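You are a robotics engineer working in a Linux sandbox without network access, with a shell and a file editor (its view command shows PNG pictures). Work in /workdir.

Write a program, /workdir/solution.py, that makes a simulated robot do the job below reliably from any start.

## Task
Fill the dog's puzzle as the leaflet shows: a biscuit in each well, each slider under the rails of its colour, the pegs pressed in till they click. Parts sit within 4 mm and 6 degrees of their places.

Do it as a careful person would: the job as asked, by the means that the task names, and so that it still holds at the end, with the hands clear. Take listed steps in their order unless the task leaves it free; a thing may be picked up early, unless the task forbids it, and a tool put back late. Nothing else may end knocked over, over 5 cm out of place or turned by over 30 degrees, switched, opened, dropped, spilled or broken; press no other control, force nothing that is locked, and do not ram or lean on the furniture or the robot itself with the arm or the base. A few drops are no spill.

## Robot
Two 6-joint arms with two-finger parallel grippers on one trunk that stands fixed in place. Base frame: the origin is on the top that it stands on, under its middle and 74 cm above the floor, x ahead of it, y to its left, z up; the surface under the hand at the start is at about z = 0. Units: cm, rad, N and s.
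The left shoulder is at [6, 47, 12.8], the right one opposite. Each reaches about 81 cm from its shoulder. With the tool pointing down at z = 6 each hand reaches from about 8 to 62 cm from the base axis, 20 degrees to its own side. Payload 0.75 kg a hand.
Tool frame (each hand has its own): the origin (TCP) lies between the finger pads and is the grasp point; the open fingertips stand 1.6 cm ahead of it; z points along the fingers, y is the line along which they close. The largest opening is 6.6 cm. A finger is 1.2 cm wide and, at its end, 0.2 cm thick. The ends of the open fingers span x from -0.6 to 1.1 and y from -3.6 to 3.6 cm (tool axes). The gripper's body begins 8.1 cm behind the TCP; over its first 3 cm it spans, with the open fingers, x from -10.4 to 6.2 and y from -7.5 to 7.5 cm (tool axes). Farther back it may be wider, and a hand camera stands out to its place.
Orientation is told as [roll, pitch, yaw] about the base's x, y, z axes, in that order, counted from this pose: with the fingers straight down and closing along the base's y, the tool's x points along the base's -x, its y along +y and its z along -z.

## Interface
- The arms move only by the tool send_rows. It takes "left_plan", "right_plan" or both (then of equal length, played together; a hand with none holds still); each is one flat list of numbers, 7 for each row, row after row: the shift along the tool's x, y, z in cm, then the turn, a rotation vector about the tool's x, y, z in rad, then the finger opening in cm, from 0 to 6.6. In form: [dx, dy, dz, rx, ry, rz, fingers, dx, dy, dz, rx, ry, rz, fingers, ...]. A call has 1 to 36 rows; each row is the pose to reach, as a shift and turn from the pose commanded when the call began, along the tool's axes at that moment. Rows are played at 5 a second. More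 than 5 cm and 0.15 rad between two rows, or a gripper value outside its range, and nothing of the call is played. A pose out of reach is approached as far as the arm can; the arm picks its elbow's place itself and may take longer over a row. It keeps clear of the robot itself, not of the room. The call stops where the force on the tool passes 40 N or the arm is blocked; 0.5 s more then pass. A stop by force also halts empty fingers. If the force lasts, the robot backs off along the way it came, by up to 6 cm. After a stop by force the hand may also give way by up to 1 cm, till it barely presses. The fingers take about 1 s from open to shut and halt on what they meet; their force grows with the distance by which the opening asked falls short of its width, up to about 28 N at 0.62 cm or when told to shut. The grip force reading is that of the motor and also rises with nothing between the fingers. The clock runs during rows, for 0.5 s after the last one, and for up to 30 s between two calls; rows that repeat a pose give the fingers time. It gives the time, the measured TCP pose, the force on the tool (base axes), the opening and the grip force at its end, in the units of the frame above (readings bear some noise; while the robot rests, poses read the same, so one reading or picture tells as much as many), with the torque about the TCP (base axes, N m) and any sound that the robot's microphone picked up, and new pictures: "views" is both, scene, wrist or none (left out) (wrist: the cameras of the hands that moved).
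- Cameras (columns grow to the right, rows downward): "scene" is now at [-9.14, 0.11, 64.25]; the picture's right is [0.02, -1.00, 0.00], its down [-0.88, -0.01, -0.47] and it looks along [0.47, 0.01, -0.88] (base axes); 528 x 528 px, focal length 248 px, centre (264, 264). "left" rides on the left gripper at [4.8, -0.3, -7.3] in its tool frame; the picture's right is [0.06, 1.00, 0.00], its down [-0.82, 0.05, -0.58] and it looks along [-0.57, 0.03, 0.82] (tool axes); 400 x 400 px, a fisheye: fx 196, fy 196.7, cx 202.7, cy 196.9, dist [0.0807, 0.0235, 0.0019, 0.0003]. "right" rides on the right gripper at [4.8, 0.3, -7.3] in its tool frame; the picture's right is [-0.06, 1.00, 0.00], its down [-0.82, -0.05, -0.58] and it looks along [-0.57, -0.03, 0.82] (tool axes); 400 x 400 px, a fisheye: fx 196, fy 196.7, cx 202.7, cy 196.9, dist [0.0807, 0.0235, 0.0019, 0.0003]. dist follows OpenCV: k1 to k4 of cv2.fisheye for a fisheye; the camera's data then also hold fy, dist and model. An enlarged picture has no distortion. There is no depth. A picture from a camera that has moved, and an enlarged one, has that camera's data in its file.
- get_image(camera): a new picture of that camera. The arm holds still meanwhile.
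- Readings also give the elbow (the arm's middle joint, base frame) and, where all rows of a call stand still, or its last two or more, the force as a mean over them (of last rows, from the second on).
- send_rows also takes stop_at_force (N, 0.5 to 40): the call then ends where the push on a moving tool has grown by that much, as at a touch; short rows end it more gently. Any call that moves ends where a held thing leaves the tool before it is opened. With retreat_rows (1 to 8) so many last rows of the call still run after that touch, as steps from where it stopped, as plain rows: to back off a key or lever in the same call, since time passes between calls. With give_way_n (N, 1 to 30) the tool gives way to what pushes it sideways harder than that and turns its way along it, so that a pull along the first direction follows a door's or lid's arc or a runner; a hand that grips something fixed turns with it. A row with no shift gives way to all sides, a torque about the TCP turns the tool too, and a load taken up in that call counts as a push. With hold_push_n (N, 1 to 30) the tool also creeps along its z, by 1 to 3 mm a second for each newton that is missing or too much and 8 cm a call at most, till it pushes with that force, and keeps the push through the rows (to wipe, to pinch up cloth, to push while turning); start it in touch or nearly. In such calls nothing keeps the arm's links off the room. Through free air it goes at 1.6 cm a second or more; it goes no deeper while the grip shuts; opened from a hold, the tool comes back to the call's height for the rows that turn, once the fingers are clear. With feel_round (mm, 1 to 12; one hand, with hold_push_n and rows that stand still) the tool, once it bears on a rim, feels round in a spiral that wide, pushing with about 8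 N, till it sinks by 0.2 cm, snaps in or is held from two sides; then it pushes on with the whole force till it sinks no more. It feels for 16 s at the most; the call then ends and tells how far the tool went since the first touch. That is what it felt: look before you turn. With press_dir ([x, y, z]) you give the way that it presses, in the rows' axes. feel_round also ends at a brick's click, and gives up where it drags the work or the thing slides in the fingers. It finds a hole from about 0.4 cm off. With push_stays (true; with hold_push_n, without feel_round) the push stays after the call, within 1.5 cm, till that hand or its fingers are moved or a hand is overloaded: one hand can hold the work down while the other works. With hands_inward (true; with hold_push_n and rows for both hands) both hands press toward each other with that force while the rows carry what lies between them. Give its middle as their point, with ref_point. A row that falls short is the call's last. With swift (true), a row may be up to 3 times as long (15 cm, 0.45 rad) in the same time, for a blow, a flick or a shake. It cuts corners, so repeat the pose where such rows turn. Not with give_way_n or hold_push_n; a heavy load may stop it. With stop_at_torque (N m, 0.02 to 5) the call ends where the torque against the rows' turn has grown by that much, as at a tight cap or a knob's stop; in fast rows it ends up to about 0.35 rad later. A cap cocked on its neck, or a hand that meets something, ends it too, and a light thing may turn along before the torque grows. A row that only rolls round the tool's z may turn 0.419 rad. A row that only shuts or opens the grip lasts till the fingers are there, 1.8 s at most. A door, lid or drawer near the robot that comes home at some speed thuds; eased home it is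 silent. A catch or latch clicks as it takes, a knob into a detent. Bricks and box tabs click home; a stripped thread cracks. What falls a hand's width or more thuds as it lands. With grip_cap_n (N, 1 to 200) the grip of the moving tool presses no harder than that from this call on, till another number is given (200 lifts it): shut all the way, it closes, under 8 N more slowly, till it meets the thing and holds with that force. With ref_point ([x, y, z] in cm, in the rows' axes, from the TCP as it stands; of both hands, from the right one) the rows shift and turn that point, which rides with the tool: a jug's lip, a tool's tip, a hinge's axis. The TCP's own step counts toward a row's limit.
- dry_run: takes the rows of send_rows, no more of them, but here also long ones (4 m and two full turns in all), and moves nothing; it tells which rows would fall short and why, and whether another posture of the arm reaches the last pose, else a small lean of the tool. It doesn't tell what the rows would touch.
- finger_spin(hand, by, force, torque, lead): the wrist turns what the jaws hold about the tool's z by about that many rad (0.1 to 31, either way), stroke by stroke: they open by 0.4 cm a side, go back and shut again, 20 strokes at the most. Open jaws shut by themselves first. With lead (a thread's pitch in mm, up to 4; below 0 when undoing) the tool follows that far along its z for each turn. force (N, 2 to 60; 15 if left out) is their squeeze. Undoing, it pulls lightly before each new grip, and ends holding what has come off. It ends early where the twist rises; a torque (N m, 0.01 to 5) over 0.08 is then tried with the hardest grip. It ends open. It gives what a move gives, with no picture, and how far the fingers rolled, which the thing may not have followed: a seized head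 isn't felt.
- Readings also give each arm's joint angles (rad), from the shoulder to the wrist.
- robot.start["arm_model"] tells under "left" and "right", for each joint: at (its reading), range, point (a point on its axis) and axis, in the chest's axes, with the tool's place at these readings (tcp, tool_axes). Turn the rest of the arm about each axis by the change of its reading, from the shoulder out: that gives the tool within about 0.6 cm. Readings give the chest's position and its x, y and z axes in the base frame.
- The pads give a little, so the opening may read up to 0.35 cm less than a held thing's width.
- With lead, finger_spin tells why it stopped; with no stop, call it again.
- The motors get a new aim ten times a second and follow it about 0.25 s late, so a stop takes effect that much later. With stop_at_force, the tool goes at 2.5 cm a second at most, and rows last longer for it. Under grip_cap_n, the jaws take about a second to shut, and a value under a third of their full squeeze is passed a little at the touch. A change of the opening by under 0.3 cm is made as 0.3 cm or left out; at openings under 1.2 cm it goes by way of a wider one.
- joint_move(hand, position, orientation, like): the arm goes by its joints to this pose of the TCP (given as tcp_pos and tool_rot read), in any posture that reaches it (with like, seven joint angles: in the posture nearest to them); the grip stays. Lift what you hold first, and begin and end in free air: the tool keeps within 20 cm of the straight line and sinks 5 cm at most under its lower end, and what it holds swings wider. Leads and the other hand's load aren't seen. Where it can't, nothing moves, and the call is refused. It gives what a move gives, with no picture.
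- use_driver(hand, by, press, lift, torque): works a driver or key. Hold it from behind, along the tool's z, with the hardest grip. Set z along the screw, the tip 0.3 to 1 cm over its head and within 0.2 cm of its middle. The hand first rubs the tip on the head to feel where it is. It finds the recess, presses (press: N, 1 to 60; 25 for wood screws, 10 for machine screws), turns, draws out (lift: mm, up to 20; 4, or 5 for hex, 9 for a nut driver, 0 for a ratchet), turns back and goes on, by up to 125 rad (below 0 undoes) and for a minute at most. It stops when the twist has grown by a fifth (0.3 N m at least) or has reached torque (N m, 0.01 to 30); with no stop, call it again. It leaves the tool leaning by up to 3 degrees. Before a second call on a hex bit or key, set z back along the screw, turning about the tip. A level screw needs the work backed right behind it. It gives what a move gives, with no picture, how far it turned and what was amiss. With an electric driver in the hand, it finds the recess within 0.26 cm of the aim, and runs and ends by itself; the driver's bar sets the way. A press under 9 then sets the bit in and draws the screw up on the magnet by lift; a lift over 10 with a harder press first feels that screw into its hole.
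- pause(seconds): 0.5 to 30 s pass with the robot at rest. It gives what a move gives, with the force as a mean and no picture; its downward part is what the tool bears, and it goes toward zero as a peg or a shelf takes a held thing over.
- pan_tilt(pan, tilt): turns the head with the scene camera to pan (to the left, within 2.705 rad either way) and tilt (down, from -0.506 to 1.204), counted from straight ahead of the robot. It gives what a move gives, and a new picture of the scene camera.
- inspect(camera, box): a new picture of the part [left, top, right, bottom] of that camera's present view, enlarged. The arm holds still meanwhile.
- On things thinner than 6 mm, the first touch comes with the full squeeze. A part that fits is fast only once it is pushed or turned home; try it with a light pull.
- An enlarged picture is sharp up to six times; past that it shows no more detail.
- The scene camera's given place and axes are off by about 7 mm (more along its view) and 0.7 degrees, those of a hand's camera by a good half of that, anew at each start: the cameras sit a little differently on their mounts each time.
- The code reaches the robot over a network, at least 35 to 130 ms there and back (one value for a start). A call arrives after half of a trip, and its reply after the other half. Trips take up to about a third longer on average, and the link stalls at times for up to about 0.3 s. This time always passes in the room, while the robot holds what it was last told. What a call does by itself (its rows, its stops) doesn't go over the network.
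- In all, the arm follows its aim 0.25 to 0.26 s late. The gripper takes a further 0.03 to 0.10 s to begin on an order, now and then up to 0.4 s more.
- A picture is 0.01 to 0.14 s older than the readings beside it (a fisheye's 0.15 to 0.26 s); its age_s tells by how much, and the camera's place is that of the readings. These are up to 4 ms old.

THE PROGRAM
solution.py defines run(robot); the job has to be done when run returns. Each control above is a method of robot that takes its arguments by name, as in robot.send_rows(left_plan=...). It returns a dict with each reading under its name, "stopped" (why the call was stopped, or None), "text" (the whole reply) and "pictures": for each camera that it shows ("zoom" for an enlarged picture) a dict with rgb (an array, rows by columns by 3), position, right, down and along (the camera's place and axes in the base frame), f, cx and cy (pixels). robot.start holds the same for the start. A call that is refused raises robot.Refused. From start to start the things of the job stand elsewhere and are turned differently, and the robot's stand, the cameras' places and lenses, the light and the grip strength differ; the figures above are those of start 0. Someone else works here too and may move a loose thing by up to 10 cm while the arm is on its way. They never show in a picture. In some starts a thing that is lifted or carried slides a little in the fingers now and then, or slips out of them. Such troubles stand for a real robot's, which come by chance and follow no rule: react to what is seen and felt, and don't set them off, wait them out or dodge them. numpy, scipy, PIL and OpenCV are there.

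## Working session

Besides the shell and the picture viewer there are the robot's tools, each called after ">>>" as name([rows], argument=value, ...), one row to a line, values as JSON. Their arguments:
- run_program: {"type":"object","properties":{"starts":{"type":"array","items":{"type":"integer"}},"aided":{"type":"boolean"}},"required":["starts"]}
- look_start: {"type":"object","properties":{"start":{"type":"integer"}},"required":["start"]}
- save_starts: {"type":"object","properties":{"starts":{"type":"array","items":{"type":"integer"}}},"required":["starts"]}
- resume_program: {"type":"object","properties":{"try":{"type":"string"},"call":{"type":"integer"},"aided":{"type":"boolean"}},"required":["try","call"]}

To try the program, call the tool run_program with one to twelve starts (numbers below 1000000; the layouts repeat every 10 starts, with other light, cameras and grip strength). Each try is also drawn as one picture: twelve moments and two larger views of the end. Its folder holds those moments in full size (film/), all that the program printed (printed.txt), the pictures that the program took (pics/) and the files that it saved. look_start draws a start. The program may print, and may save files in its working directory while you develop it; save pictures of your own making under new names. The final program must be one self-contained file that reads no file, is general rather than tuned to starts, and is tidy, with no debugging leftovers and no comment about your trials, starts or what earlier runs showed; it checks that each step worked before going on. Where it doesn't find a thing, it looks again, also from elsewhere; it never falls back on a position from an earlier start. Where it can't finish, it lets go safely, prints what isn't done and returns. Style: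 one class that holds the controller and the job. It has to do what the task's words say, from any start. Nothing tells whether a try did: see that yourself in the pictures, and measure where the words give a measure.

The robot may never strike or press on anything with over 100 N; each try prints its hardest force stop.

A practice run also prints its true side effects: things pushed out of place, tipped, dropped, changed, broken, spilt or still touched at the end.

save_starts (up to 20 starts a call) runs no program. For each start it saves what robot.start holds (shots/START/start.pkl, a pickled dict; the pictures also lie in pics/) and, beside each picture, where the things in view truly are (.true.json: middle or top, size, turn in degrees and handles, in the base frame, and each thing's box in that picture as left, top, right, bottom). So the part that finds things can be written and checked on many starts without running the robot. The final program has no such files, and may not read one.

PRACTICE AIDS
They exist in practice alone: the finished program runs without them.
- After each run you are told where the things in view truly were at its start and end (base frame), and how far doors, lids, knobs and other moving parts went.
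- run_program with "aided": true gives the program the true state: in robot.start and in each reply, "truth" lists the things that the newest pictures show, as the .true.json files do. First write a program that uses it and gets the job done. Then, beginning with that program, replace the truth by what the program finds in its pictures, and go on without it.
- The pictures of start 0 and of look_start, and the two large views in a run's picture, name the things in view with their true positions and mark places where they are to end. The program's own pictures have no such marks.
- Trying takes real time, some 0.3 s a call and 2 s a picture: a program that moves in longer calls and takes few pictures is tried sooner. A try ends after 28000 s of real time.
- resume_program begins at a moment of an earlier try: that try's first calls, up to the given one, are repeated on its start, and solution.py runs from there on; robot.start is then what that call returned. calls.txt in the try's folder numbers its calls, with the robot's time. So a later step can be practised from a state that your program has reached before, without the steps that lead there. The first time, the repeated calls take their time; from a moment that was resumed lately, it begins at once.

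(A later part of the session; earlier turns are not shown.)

View /workdir/pics/a.png

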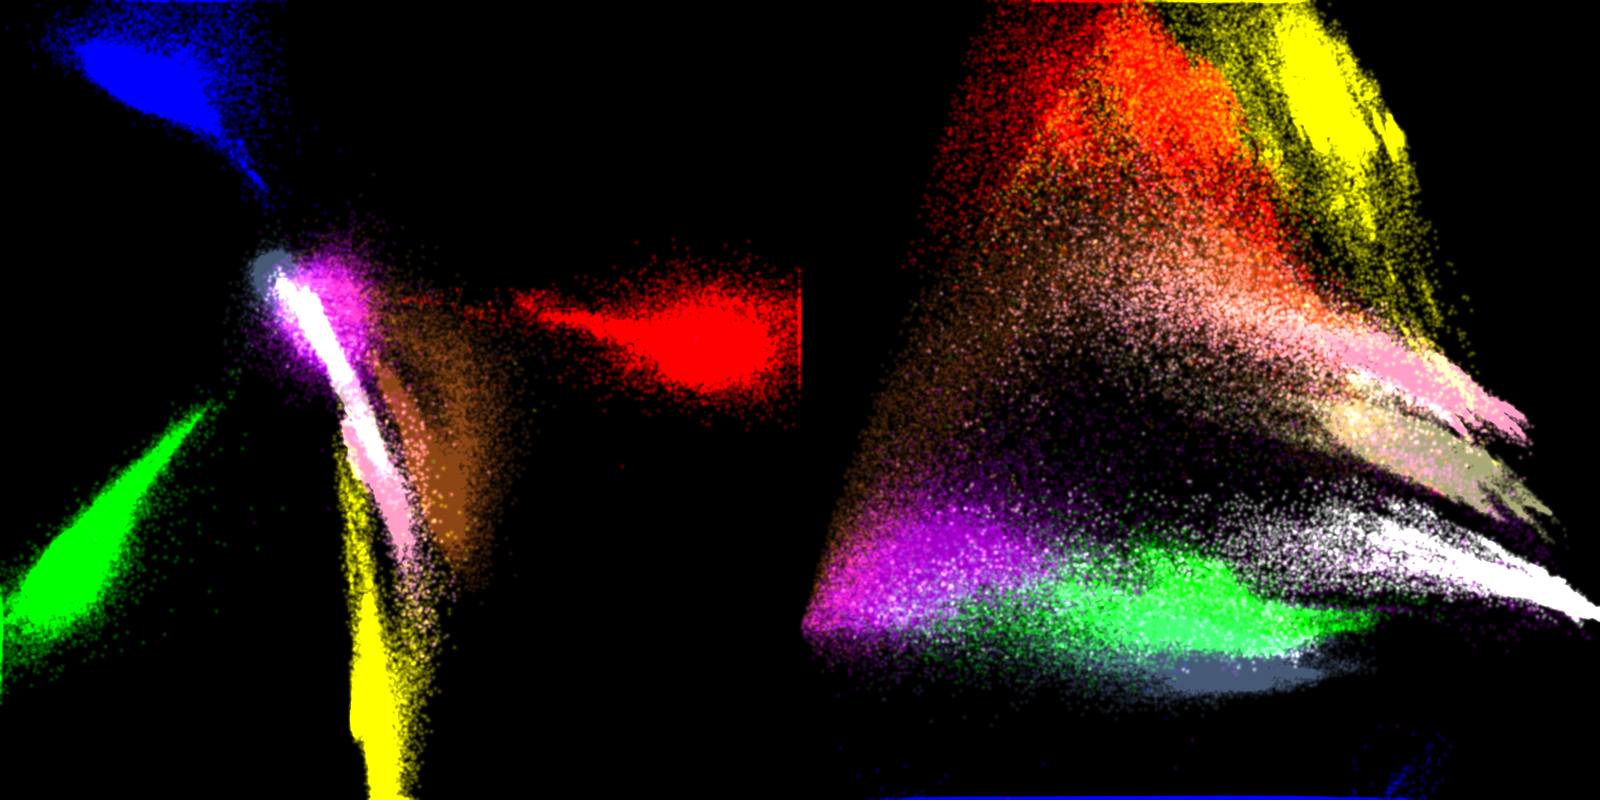

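```bash
cd /workdir; ls; ls dev runs; cat dev/p1_geom.py; cat dev/p3_vision.py
```

```text
dev
pics
runs
shots
solution.py
start0
dev:
ba0.py
base0.py
colours.pkl
env0.py
kin0.py
mont.py
p1_geom.py
p3_vision.py
prep.py
shapes0.py
views.pkl
viz.py

runs:
002_start0
003_start0
004_start0
006_start0
007_start14
007_start27
007_start3
007_start9
"""Fill the dog's puzzle: biscuits into the wells, sliders under their rails, pegs into the holes.

Lengths are in cm, angles in rad, poses are 4 x 4 matrices.
"""
from types import SimpleNamespace

import cv2
import numpy as np
from scipy.spatial import ConvexHull
from scipy.spatial.transform import Rotation

inv = np.linalg.inv
norm = np.linalg.norm


# ---------------------------------------------------------------- poses

def shift(x=0.0, y=0.0, z=0.0):
    pose = np.eye(4)
    pose[:3, 3] = x, y, z
    return pose


def turn(x=0.0, y=0.0, z=0.0):
    pose = np.eye(4)
    pose[:3, :3] = cv2.Rodrigues(np.array([x, y, z], float))[0]
    return pose


def flat(x, y, z, yaw):
    return shift(x, y, z) @ turn(z=yaw)


def apply(pose, points):
    return np.asarray(points, float) @ pose[:3, :3].T + pose[:3, 3]


def unit(vectors):
    return vectors / np.maximum(norm(vectors, axis=-1, keepdims=True), 1e-9)


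def yaw_of(pose):
    return np.arctan2(pose[1, 0] - pose[0, 1], pose[0, 0] + pose[1, 1])


def wrap(angle, period=2 * np.pi):
    return (angle + period / 2) % period - period / 2


def gap(pose, other):
    """The shift and the rotation vector, in world axes, that lead from other to pose."""
    spin = Rotation.from_matrix(pose[:3, :3] @ other[:3, :3].T).as_rotvec()
    return np.r_[pose[:3, 3] - other[:3, 3], spin]


def nudged(pose, step):
    """The pose shifted by step[:3] and turned about its origin by step[3:], in world axes."""
    moved = turn(*step[3:]) @ pose
    moved[:3, 3] = pose[:3, 3] + step[:3]
    return moved


# ---------------------------------------------------------------- cameras

def camera_pose(picture):
    axes = np.array([picture["right"], picture["down"], picture["along"]], float).T
    pose = shift(*picture["position"])
    pose[:3, :3] = Rotation.from_matrix(axes).as_matrix()
    return pose


def fisheye_radius(angle, dist):
    return angle * np.polyval([*dist[::-1], 1.0], angle ** 2)


def project(picture, points):
    """Array coordinates (column, row) of points given in the camera's axes."""
    f = np.array([picture["f"], picture.get("fy", picture["f"])])
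    centre = np.array([picture["cx"], picture["cy"]]) - 0.5
    if "dist" not in picture:
        return points[..., :2] / np.maximum(points[..., 2:], 1e-3) * f + centre
    off_axis = np.maximum(norm(points[..., :2], axis=-1, keepdims=True), 1e-9)
    angle = np.arctan2(off_axis, points[..., 2:])
    return points[..., :2] / off_axis * fisheye_radius(angle, picture["dist"]) * f + centre


def rays_of(picture, pixels):
    """Unit directions in the camera's axes of array coordinates (column, row)."""
    f = np.array([picture["f"], picture.get("fy", picture["f"])])
    plane = (np.asarray(pixels, float) + 0.5 - [picture["cx"], picture["cy"]]) / f
    radius = norm(plane, axis=-1, keepdims=True)
    if "dist" in picture:
        table = np.linspace(0, 1.6, 400)
        angle = np.interp(radius, fisheye_radius(table, picture["dist"]), table)
    else:
        angle = np.arctan(radius)
    return np.concatenate([unit(plane) * np.sin(angle), np.cos(angle)], axis=-1)


def sample(image, pixels):
    """Bilinear samples of a float32 image at an (n, m, 2) array of coordinates."""
    return cv2.remap(image, pixels.astype(np.float32), None, cv2.INTER_LINEAR,
                     borderMode=cv2.BORDER_REPLICATE)


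def in_frame(picture, pixels, margin=3):
    rows, columns = picture["rgb"].shape[:2]
    inside = (pixels >= margin).all(-1) & (pixels < [columns - margin, rows - margin]).all(-1)
    if "dist" in picture:
        inside &= norm(pixels - [picture["cx"], picture["cy"]], axis=-1) < 1.15 * picture["f"]
    return inside


# ---------------------------------------------------------------- solids

def solid(corners, paint, spacing=0.2):
    """A convex solid: its bounding planes, and points along its edges with the two faces there."""
    corners = np.asarray(corners, float)
    hull = ConvexHull(corners)
    normals = hull.equations[:, :3]
    marks = []
    for face, (triangle, neighbours) in enumerate(zip(hull.simplices, hull.neighbors)):
        for k, other in enumerate(neighbours):
            if other > face and normals[face] @ normals[other] < 1 - 1e-6:
                a, b = corners[np.delete(triangle, k)]
                count = max(1, round(norm(b - a) / spacing))
                marks += [np.r_[a + (b - a) * (i + 0.5) / count, (b - a) / count, normals[face], normals[other]]
                          for i in range(count)]
    middle = (corners.min(0) + corners.max(0)) / 2
    return SimpleNamespace(paint=paint, planes=np.unique(hull.equations.round(6) + 0.0, axis=0), corners=corners,
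                           marks=np.array(marks), middle=middle, radius=norm(corners - middle, axis=1).max())


def block(xs, ys, zs, paint, spacing=0.2):
    return solid([(x, y, z) for x in xs for y in ys for z in zs], paint, spacing)


def lathe(profile, paint, x=0.0, y=0.0, sides=32):
    """A convex solid of revolution about an upright axis; the profile lists (radius, height)."""
    angles = np.arange(sides) * 2 * np.pi / sides
    return solid([(x + r * np.cos(a), y + r * np.sin(a), z) for r, z in profile for a in angles], paint)


def entry_depths(body, eye, directions):
    """How far each ray from the eye runs till it enters a solid (infinite if it misses)."""
    depths = np.full(len(directions), np.inf)
    to_middle = body.middle - eye
    near = np.flatnonzero((directions @ to_middle) ** 2 > to_middle @ to_middle - body.radius ** 2)
    if len(near):
        slope = directions[near] @ body.planes[:, :3].T
        slope[np.abs(slope) < 1e-9] = 1e-9
        cross = -(body.planes[:, :3] @ eye + body.planes[:, 3]) / slope
        enter = np.where(slope < 0, cross, -np.inf).max(1)
        leave = np.where(slope > 0, cross, np.inf).min(1)
        depths[near] = np.where((enter < leave) & (enter > 0), enter, np.inf)
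    return depths


def cast(things, eye, directions):
    """For rays from the eye: depth of the first hit, index of the thing and of the paint (-1 if none)."""
    depth = np.full(len(directions), np.inf)
    owner = np.full(len(directions), -1)
    paint = np.full(len(directions), -1)
    for index, thing in enumerate(things):
        local_eye = apply(inv(thing.pose), eye)
        local = directions @ thing.pose[:3, :3]
        for body in thing.shape:
            hit = entry_depths(body, local_eye, local)
            closer = hit < depth
            depth[closer], owner[closer], paint[closer] = hit[closer], index, body.paint
    return depth, owner, paint


# ---------------------------------------------------------------- colours

def paint_table():
    """For each of 64^3 colours, how likely it is to show each paint in some light or shade."""
    levels = np.arange(64, dtype=np.float32) * 4 + 2
    logs = np.log(np.stack(np.meshgrid(levels, levels, levels, indexing="ij"), -1) + 10)
    tint = logs - logs.mean(-1, keepdims=True)
    light = logs.mean(-1)
    table = np.zeros((64, 64, 64, len(PAINTS)), np.float32)
    for paint, (colour, spread, dimmest, brightest) in PAINTS.items():
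        for shade in np.geomspace(dimmest, brightest, 12):
            seen = np.log(np.minimum(shade * np.array(colour), 255) + 10).astype(np.float32)
            distance = ((tint - seen + seen.mean()) ** 2).sum(-1) / spread ** 2 + (light - seen.mean()) ** 2 / 0.04
            table[..., paint] = np.maximum(table[..., paint], 1 / (1 + distance / 4) ** 3)
    return table / (table.sum(-1, keepdims=True) + 0.02)


PAINT_TABLE = paint_table()


def develop(picture, gains):
    """Adds to a picture its balanced colours and, for each paint, a map of its likelihood."""
    colours = cv2.GaussianBlur(picture["rgb"].astype(np.float32), (0, 0), 0.6) * np.float32(gains)
    index = np.minimum(colours / 4, 63).astype(int)
    maps = np.ascontiguousarray(PAINT_TABLE[index[..., 0], index[..., 1], index[..., 2]].transpose(2, 0, 1))
    return dict(picture, colours=colours, maps=maps)


def table_gains(picture):
    """Colour gains that give the table, the commonest warm surface in view, its usual colour."""
    pixels = picture["rgb"][::3, ::3].reshape(-1, 3).astype(float) + 4
    red, blue = np.log(pixels[:, 0] / pixels[:, 1]), np.log(pixels[:, 2] / pixels[:, 1])
    warm = (np.abs(red - 0.24) < 0.18) & (np.abs(blue + 0.48) < 0.22) & (pixels[:, 1] > 50)
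    if warm.sum() < 200:
        return np.ones(3)
    return np.array(PAINTS[TABLE][0]) / (np.median(pixels[warm], axis=0) - 4)


def pixel_grid(picture, stride):
    rows, columns = picture["rgb"].shape[:2]
    pixels = np.stack(np.meshgrid(np.arange(0, columns, stride), np.arange(0, rows, stride)), -1).reshape(-1, 2)
    return pixels[in_frame(picture, pixels)]


def render(picture, camera, things, stride):
    """A grid of pixels with their rays (world axes) and the depth, thing and paint that each should show."""
    pixels = pixel_grid(picture, stride)
    rays = rays_of(picture, pixels) @ camera[:3, :3].T
    return (pixels, rays, *cast(things, camera[:3, 3], rays))


# ---------------------------------------------------------------- fitting shapes to pictures

def outline(picture, camera, movers, others):
    """The visible points on the silhouettes of the movers, with what the fit needs to know of each."""
    eye = camera[:3, 3]
    found = []
    for index, thing in enumerate(movers):
        local_eye = apply(inv(thing.pose), eye)
        for body in thing.shape:
            if body.paint == TABLE:
                continue
            point, step, first, second = np.split(body.marks, 4, axis=1)
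            view = local_eye - point
            rim = (view * first).sum(1) * (view * second).sum(1) < 0
            outward = unit(np.cross(step, view))
            outward *= np.sign((outward * (first + second)).sum(1, keepdims=True))
            labels = np.tile([index, body.paint], (len(point), 1))
            found.append(np.c_[labels, point, apply(thing.pose, point), step @ thing.pose[:3, :3].T,
                               outward @ thing.pose[:3, :3].T][rim])
    found = np.concatenate(found)
    to_camera = inv(camera)
    found = found[in_frame(picture, project(picture, apply(to_camera, found[:, 5:8])), 5)]
    owner, paint = found[:, 0].astype(int), found[:, 1].astype(int)
    local, world, step, outward = np.split(found[:, 2:], 4, axis=1)
    distance = norm(world - eye, axis=1)
    margin = (2.0 * distance / picture["f"])[:, None] * outward
    depth, _, behind = cast(movers + others, eye, unit(np.r_[world + margin, world - margin] - eye))
    count = len(world)
    clear = (depth[:count] > distance - 0.1) & (behind[:count] != paint) & (behind[count:] == paint)
    pixel = project(picture, apply(to_camera, world))
    along = project(picture, apply(to_camera, world + step)) - pixel
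    normal = unit(along[:, ::-1] * [1, -1])
    normal *= np.sign((normal * (project(picture, apply(to_camera, world + margin)) - pixel)).sum(1, keepdims=True))
    weight = np.sqrt(np.clip(norm(along, axis=1) / 5, 0.05, 1.0))
    return SimpleNamespace(owner=owner[clear], paint=paint[clear], local=local[clear], pixel=pixel[clear],
                           normal=normal[clear], weight=weight[clear])


def find_edges(picture, rim, reach):
    """Along each outline point's normal: where its paint ends, and how plain that edge is (0 to 1)."""
    offsets = np.arange(-reach - 3, reach + 3.1, 0.5)
    spots = rim.pixel[:, None] + offsets[:, None] * rim.normal[:, None]
    colours = sample(picture["colours"], spots)
    like = np.zeros(spots.shape[:2], np.float32)
    for paint in np.unique(rim.paint):
        like[rim.paint == paint] = sample(picture["maps"][paint], spots[rim.paint == paint])
    count = len(offsets) - 12
    inside = sum(like[:, k:k + count] for k in (0, 1, 2, 3)) / 4
    outside = sum(like[:, k:k + count] for k in (9, 10, 11, 12)) / 4
    slope = norm(colours[:, 7:7 + count] - colours[:, 5:5 + count], axis=2)
    plain = np.clip(inside - outside, 0, 1) * np.minimum(slope / 8, 1)
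    middle = offsets[6:6 + count]
    peak = np.zeros_like(slope, bool)
    peak[:, 1:-1] = (slope[:, 1:-1] >= slope[:, :-2]) & (slope[:, 1:-1] > slope[:, 2:])
    score = peak * plain * np.sqrt(slope) / (1 + (middle / reach) ** 2)
    best = np.clip(score.argmax(1), 1, count - 2)
    row = np.arange(len(best))
    before, top, after = (slope[row, best + k] for k in (-1, 0, 1))
    fine = np.clip(0.25 * (after - before) / np.maximum(2 * top - before - after, 1e-3), -0.5, 0.5)
    return rim.pixel + (middle[best] + fine)[:, None] * rim.normal, (plain * peak)[row, best]


def fit(pictures, camera, camera_slack, things, slacks, others=(), reaches=(8, 4, 2.5)):
    """Moves the camera and the things till their outlines lie on the edges in the pictures.

    A slack gives, as a spread for each of three shifts and three turns in world axes, how far a pose may be
    from its first guess. Returns the poses, the spread that is left, and how much of each outline was found.
    """
    movers = [SimpleNamespace(shape=thing.shape, pose=thing.pose) for thing in things]
    guesses = [camera] + [thing.pose for thing in things]
    slack = np.concatenate([camera_slack, *slacks]).astype(float)
    free = slack > 0
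    steps = np.zeros((len(guesses), 6))
    poses = list(guesses)
    for reach in reaches:
        views = []
        for picture in pictures:
            rim = outline(picture, poses[0], movers, list(others))
            if len(rim.pixel):
                views.append((picture, rim, *find_edges(picture, rim, reach)))
        expected, matched = np.zeros(len(things)), np.zeros(len(things))
        for tolerance in np.geomspace(reach, max(0.6, reach / 5), 4):
            matrix = np.diag(1 / slack[free] ** 2)
            pull = -steps.ravel()[free] / slack[free] ** 2
            expected[:], matched[:] = 0, 0
            for picture, rim, edges, plain in views:
                own = np.array(poses[1:])[rim.owner]
                world = np.einsum("nij,nj->ni", own[:, :3, :3], rim.local) + own[:, :3, 3]
                probes = world[:, None] + np.r_[np.zeros((1, 3)), 0.01 * np.eye(3)]
                across = ((project(picture, apply(inv(poses[0]), probes)) - edges[:, None]) * rim.normal[:, None]).sum(2)
                miss, slope = across[:, 0], (across[:, 1:] - across[:, :1]) / 0.01
                rows = np.zeros((len(world), len(poses), 6))
                rows[:, 0] = -np.c_[slope, np.cross(world - poses[0][:3, 3], slope)]
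                rows[np.arange(len(world)), rim.owner + 1] = np.c_[slope, np.cross(world - own[:, :3, 3], slope)]
                rows = rows.reshape(len(world), -1)[:, free]
                trust = np.clip((plain - 0.1) / 0.3, 0, 1) * rim.weight ** 2
                weights = trust / (1 + (miss / tolerance) ** 2) ** 2 / EDGE_NOISE ** 2
                matrix += rows.T @ (rows * weights[:, None])
                pull -= rows.T @ (weights * miss)
                np.add.at(expected, rim.owner, rim.weight ** 2)
                np.add.at(matched, rim.owner, trust * (np.abs(miss) < 1.5))
            steps.ravel()[free] += np.linalg.solve(matrix, pull)
            poses = [nudged(guess, step) for guess, step in zip(guesses, steps)]
        for mover, pose in zip(movers, poses[1:]):
            mover.pose = pose
    spread = np.zeros(len(slack))
    spread[free] = np.sqrt(np.diag(inv(matrix)))
    return SimpleNamespace(camera=poses[0], poses=poses[1:], spread=spread.reshape(-1, 6), matched=matched,
                           expected=expected, share=matched / np.maximum(expected, 1e-6))


def aim(picture, camera, things, others, span):
    """Turns the camera, by up to span about each axis, till the things' paints fall on their colours."""
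    _, rays, _, owner, paint = render(picture, camera, things + others, 7)
    useful = (owner >= 0) & (owner < len(things))
    rays, paint = rays[useful] @ camera[:3, :3], paint[useful]
    if len(paint) < 20:
        return camera
    weights = 1 / np.sqrt(np.bincount(paint)[paint] + 20.0)
    soft = np.array([cv2.blur(layer, (5, 5)) for layer in picture["maps"]])
    size = np.array(soft.shape[:0:-1]) - 1

    def score(angles):
        column, row = np.clip(project(picture, rays @ turn(*angles)[:3, :3]), 0, size).round().astype(int).T
        return soft[paint, row, column] @ weights

    best = np.zeros(3)
    for stride, count, rolls in ((0.025, int(span / 0.025), (0,)), (0.012, 1, (-3, -1.5, 0, 1.5, 3)), (0.006, 1, (-2, 0, 2))):
        grid = range(-count, count + 1)
        best = max((best + stride * np.array([a, b, c]) for a in grid for b in grid for c in rolls), key=score)
    return camera @ turn(*best)
```

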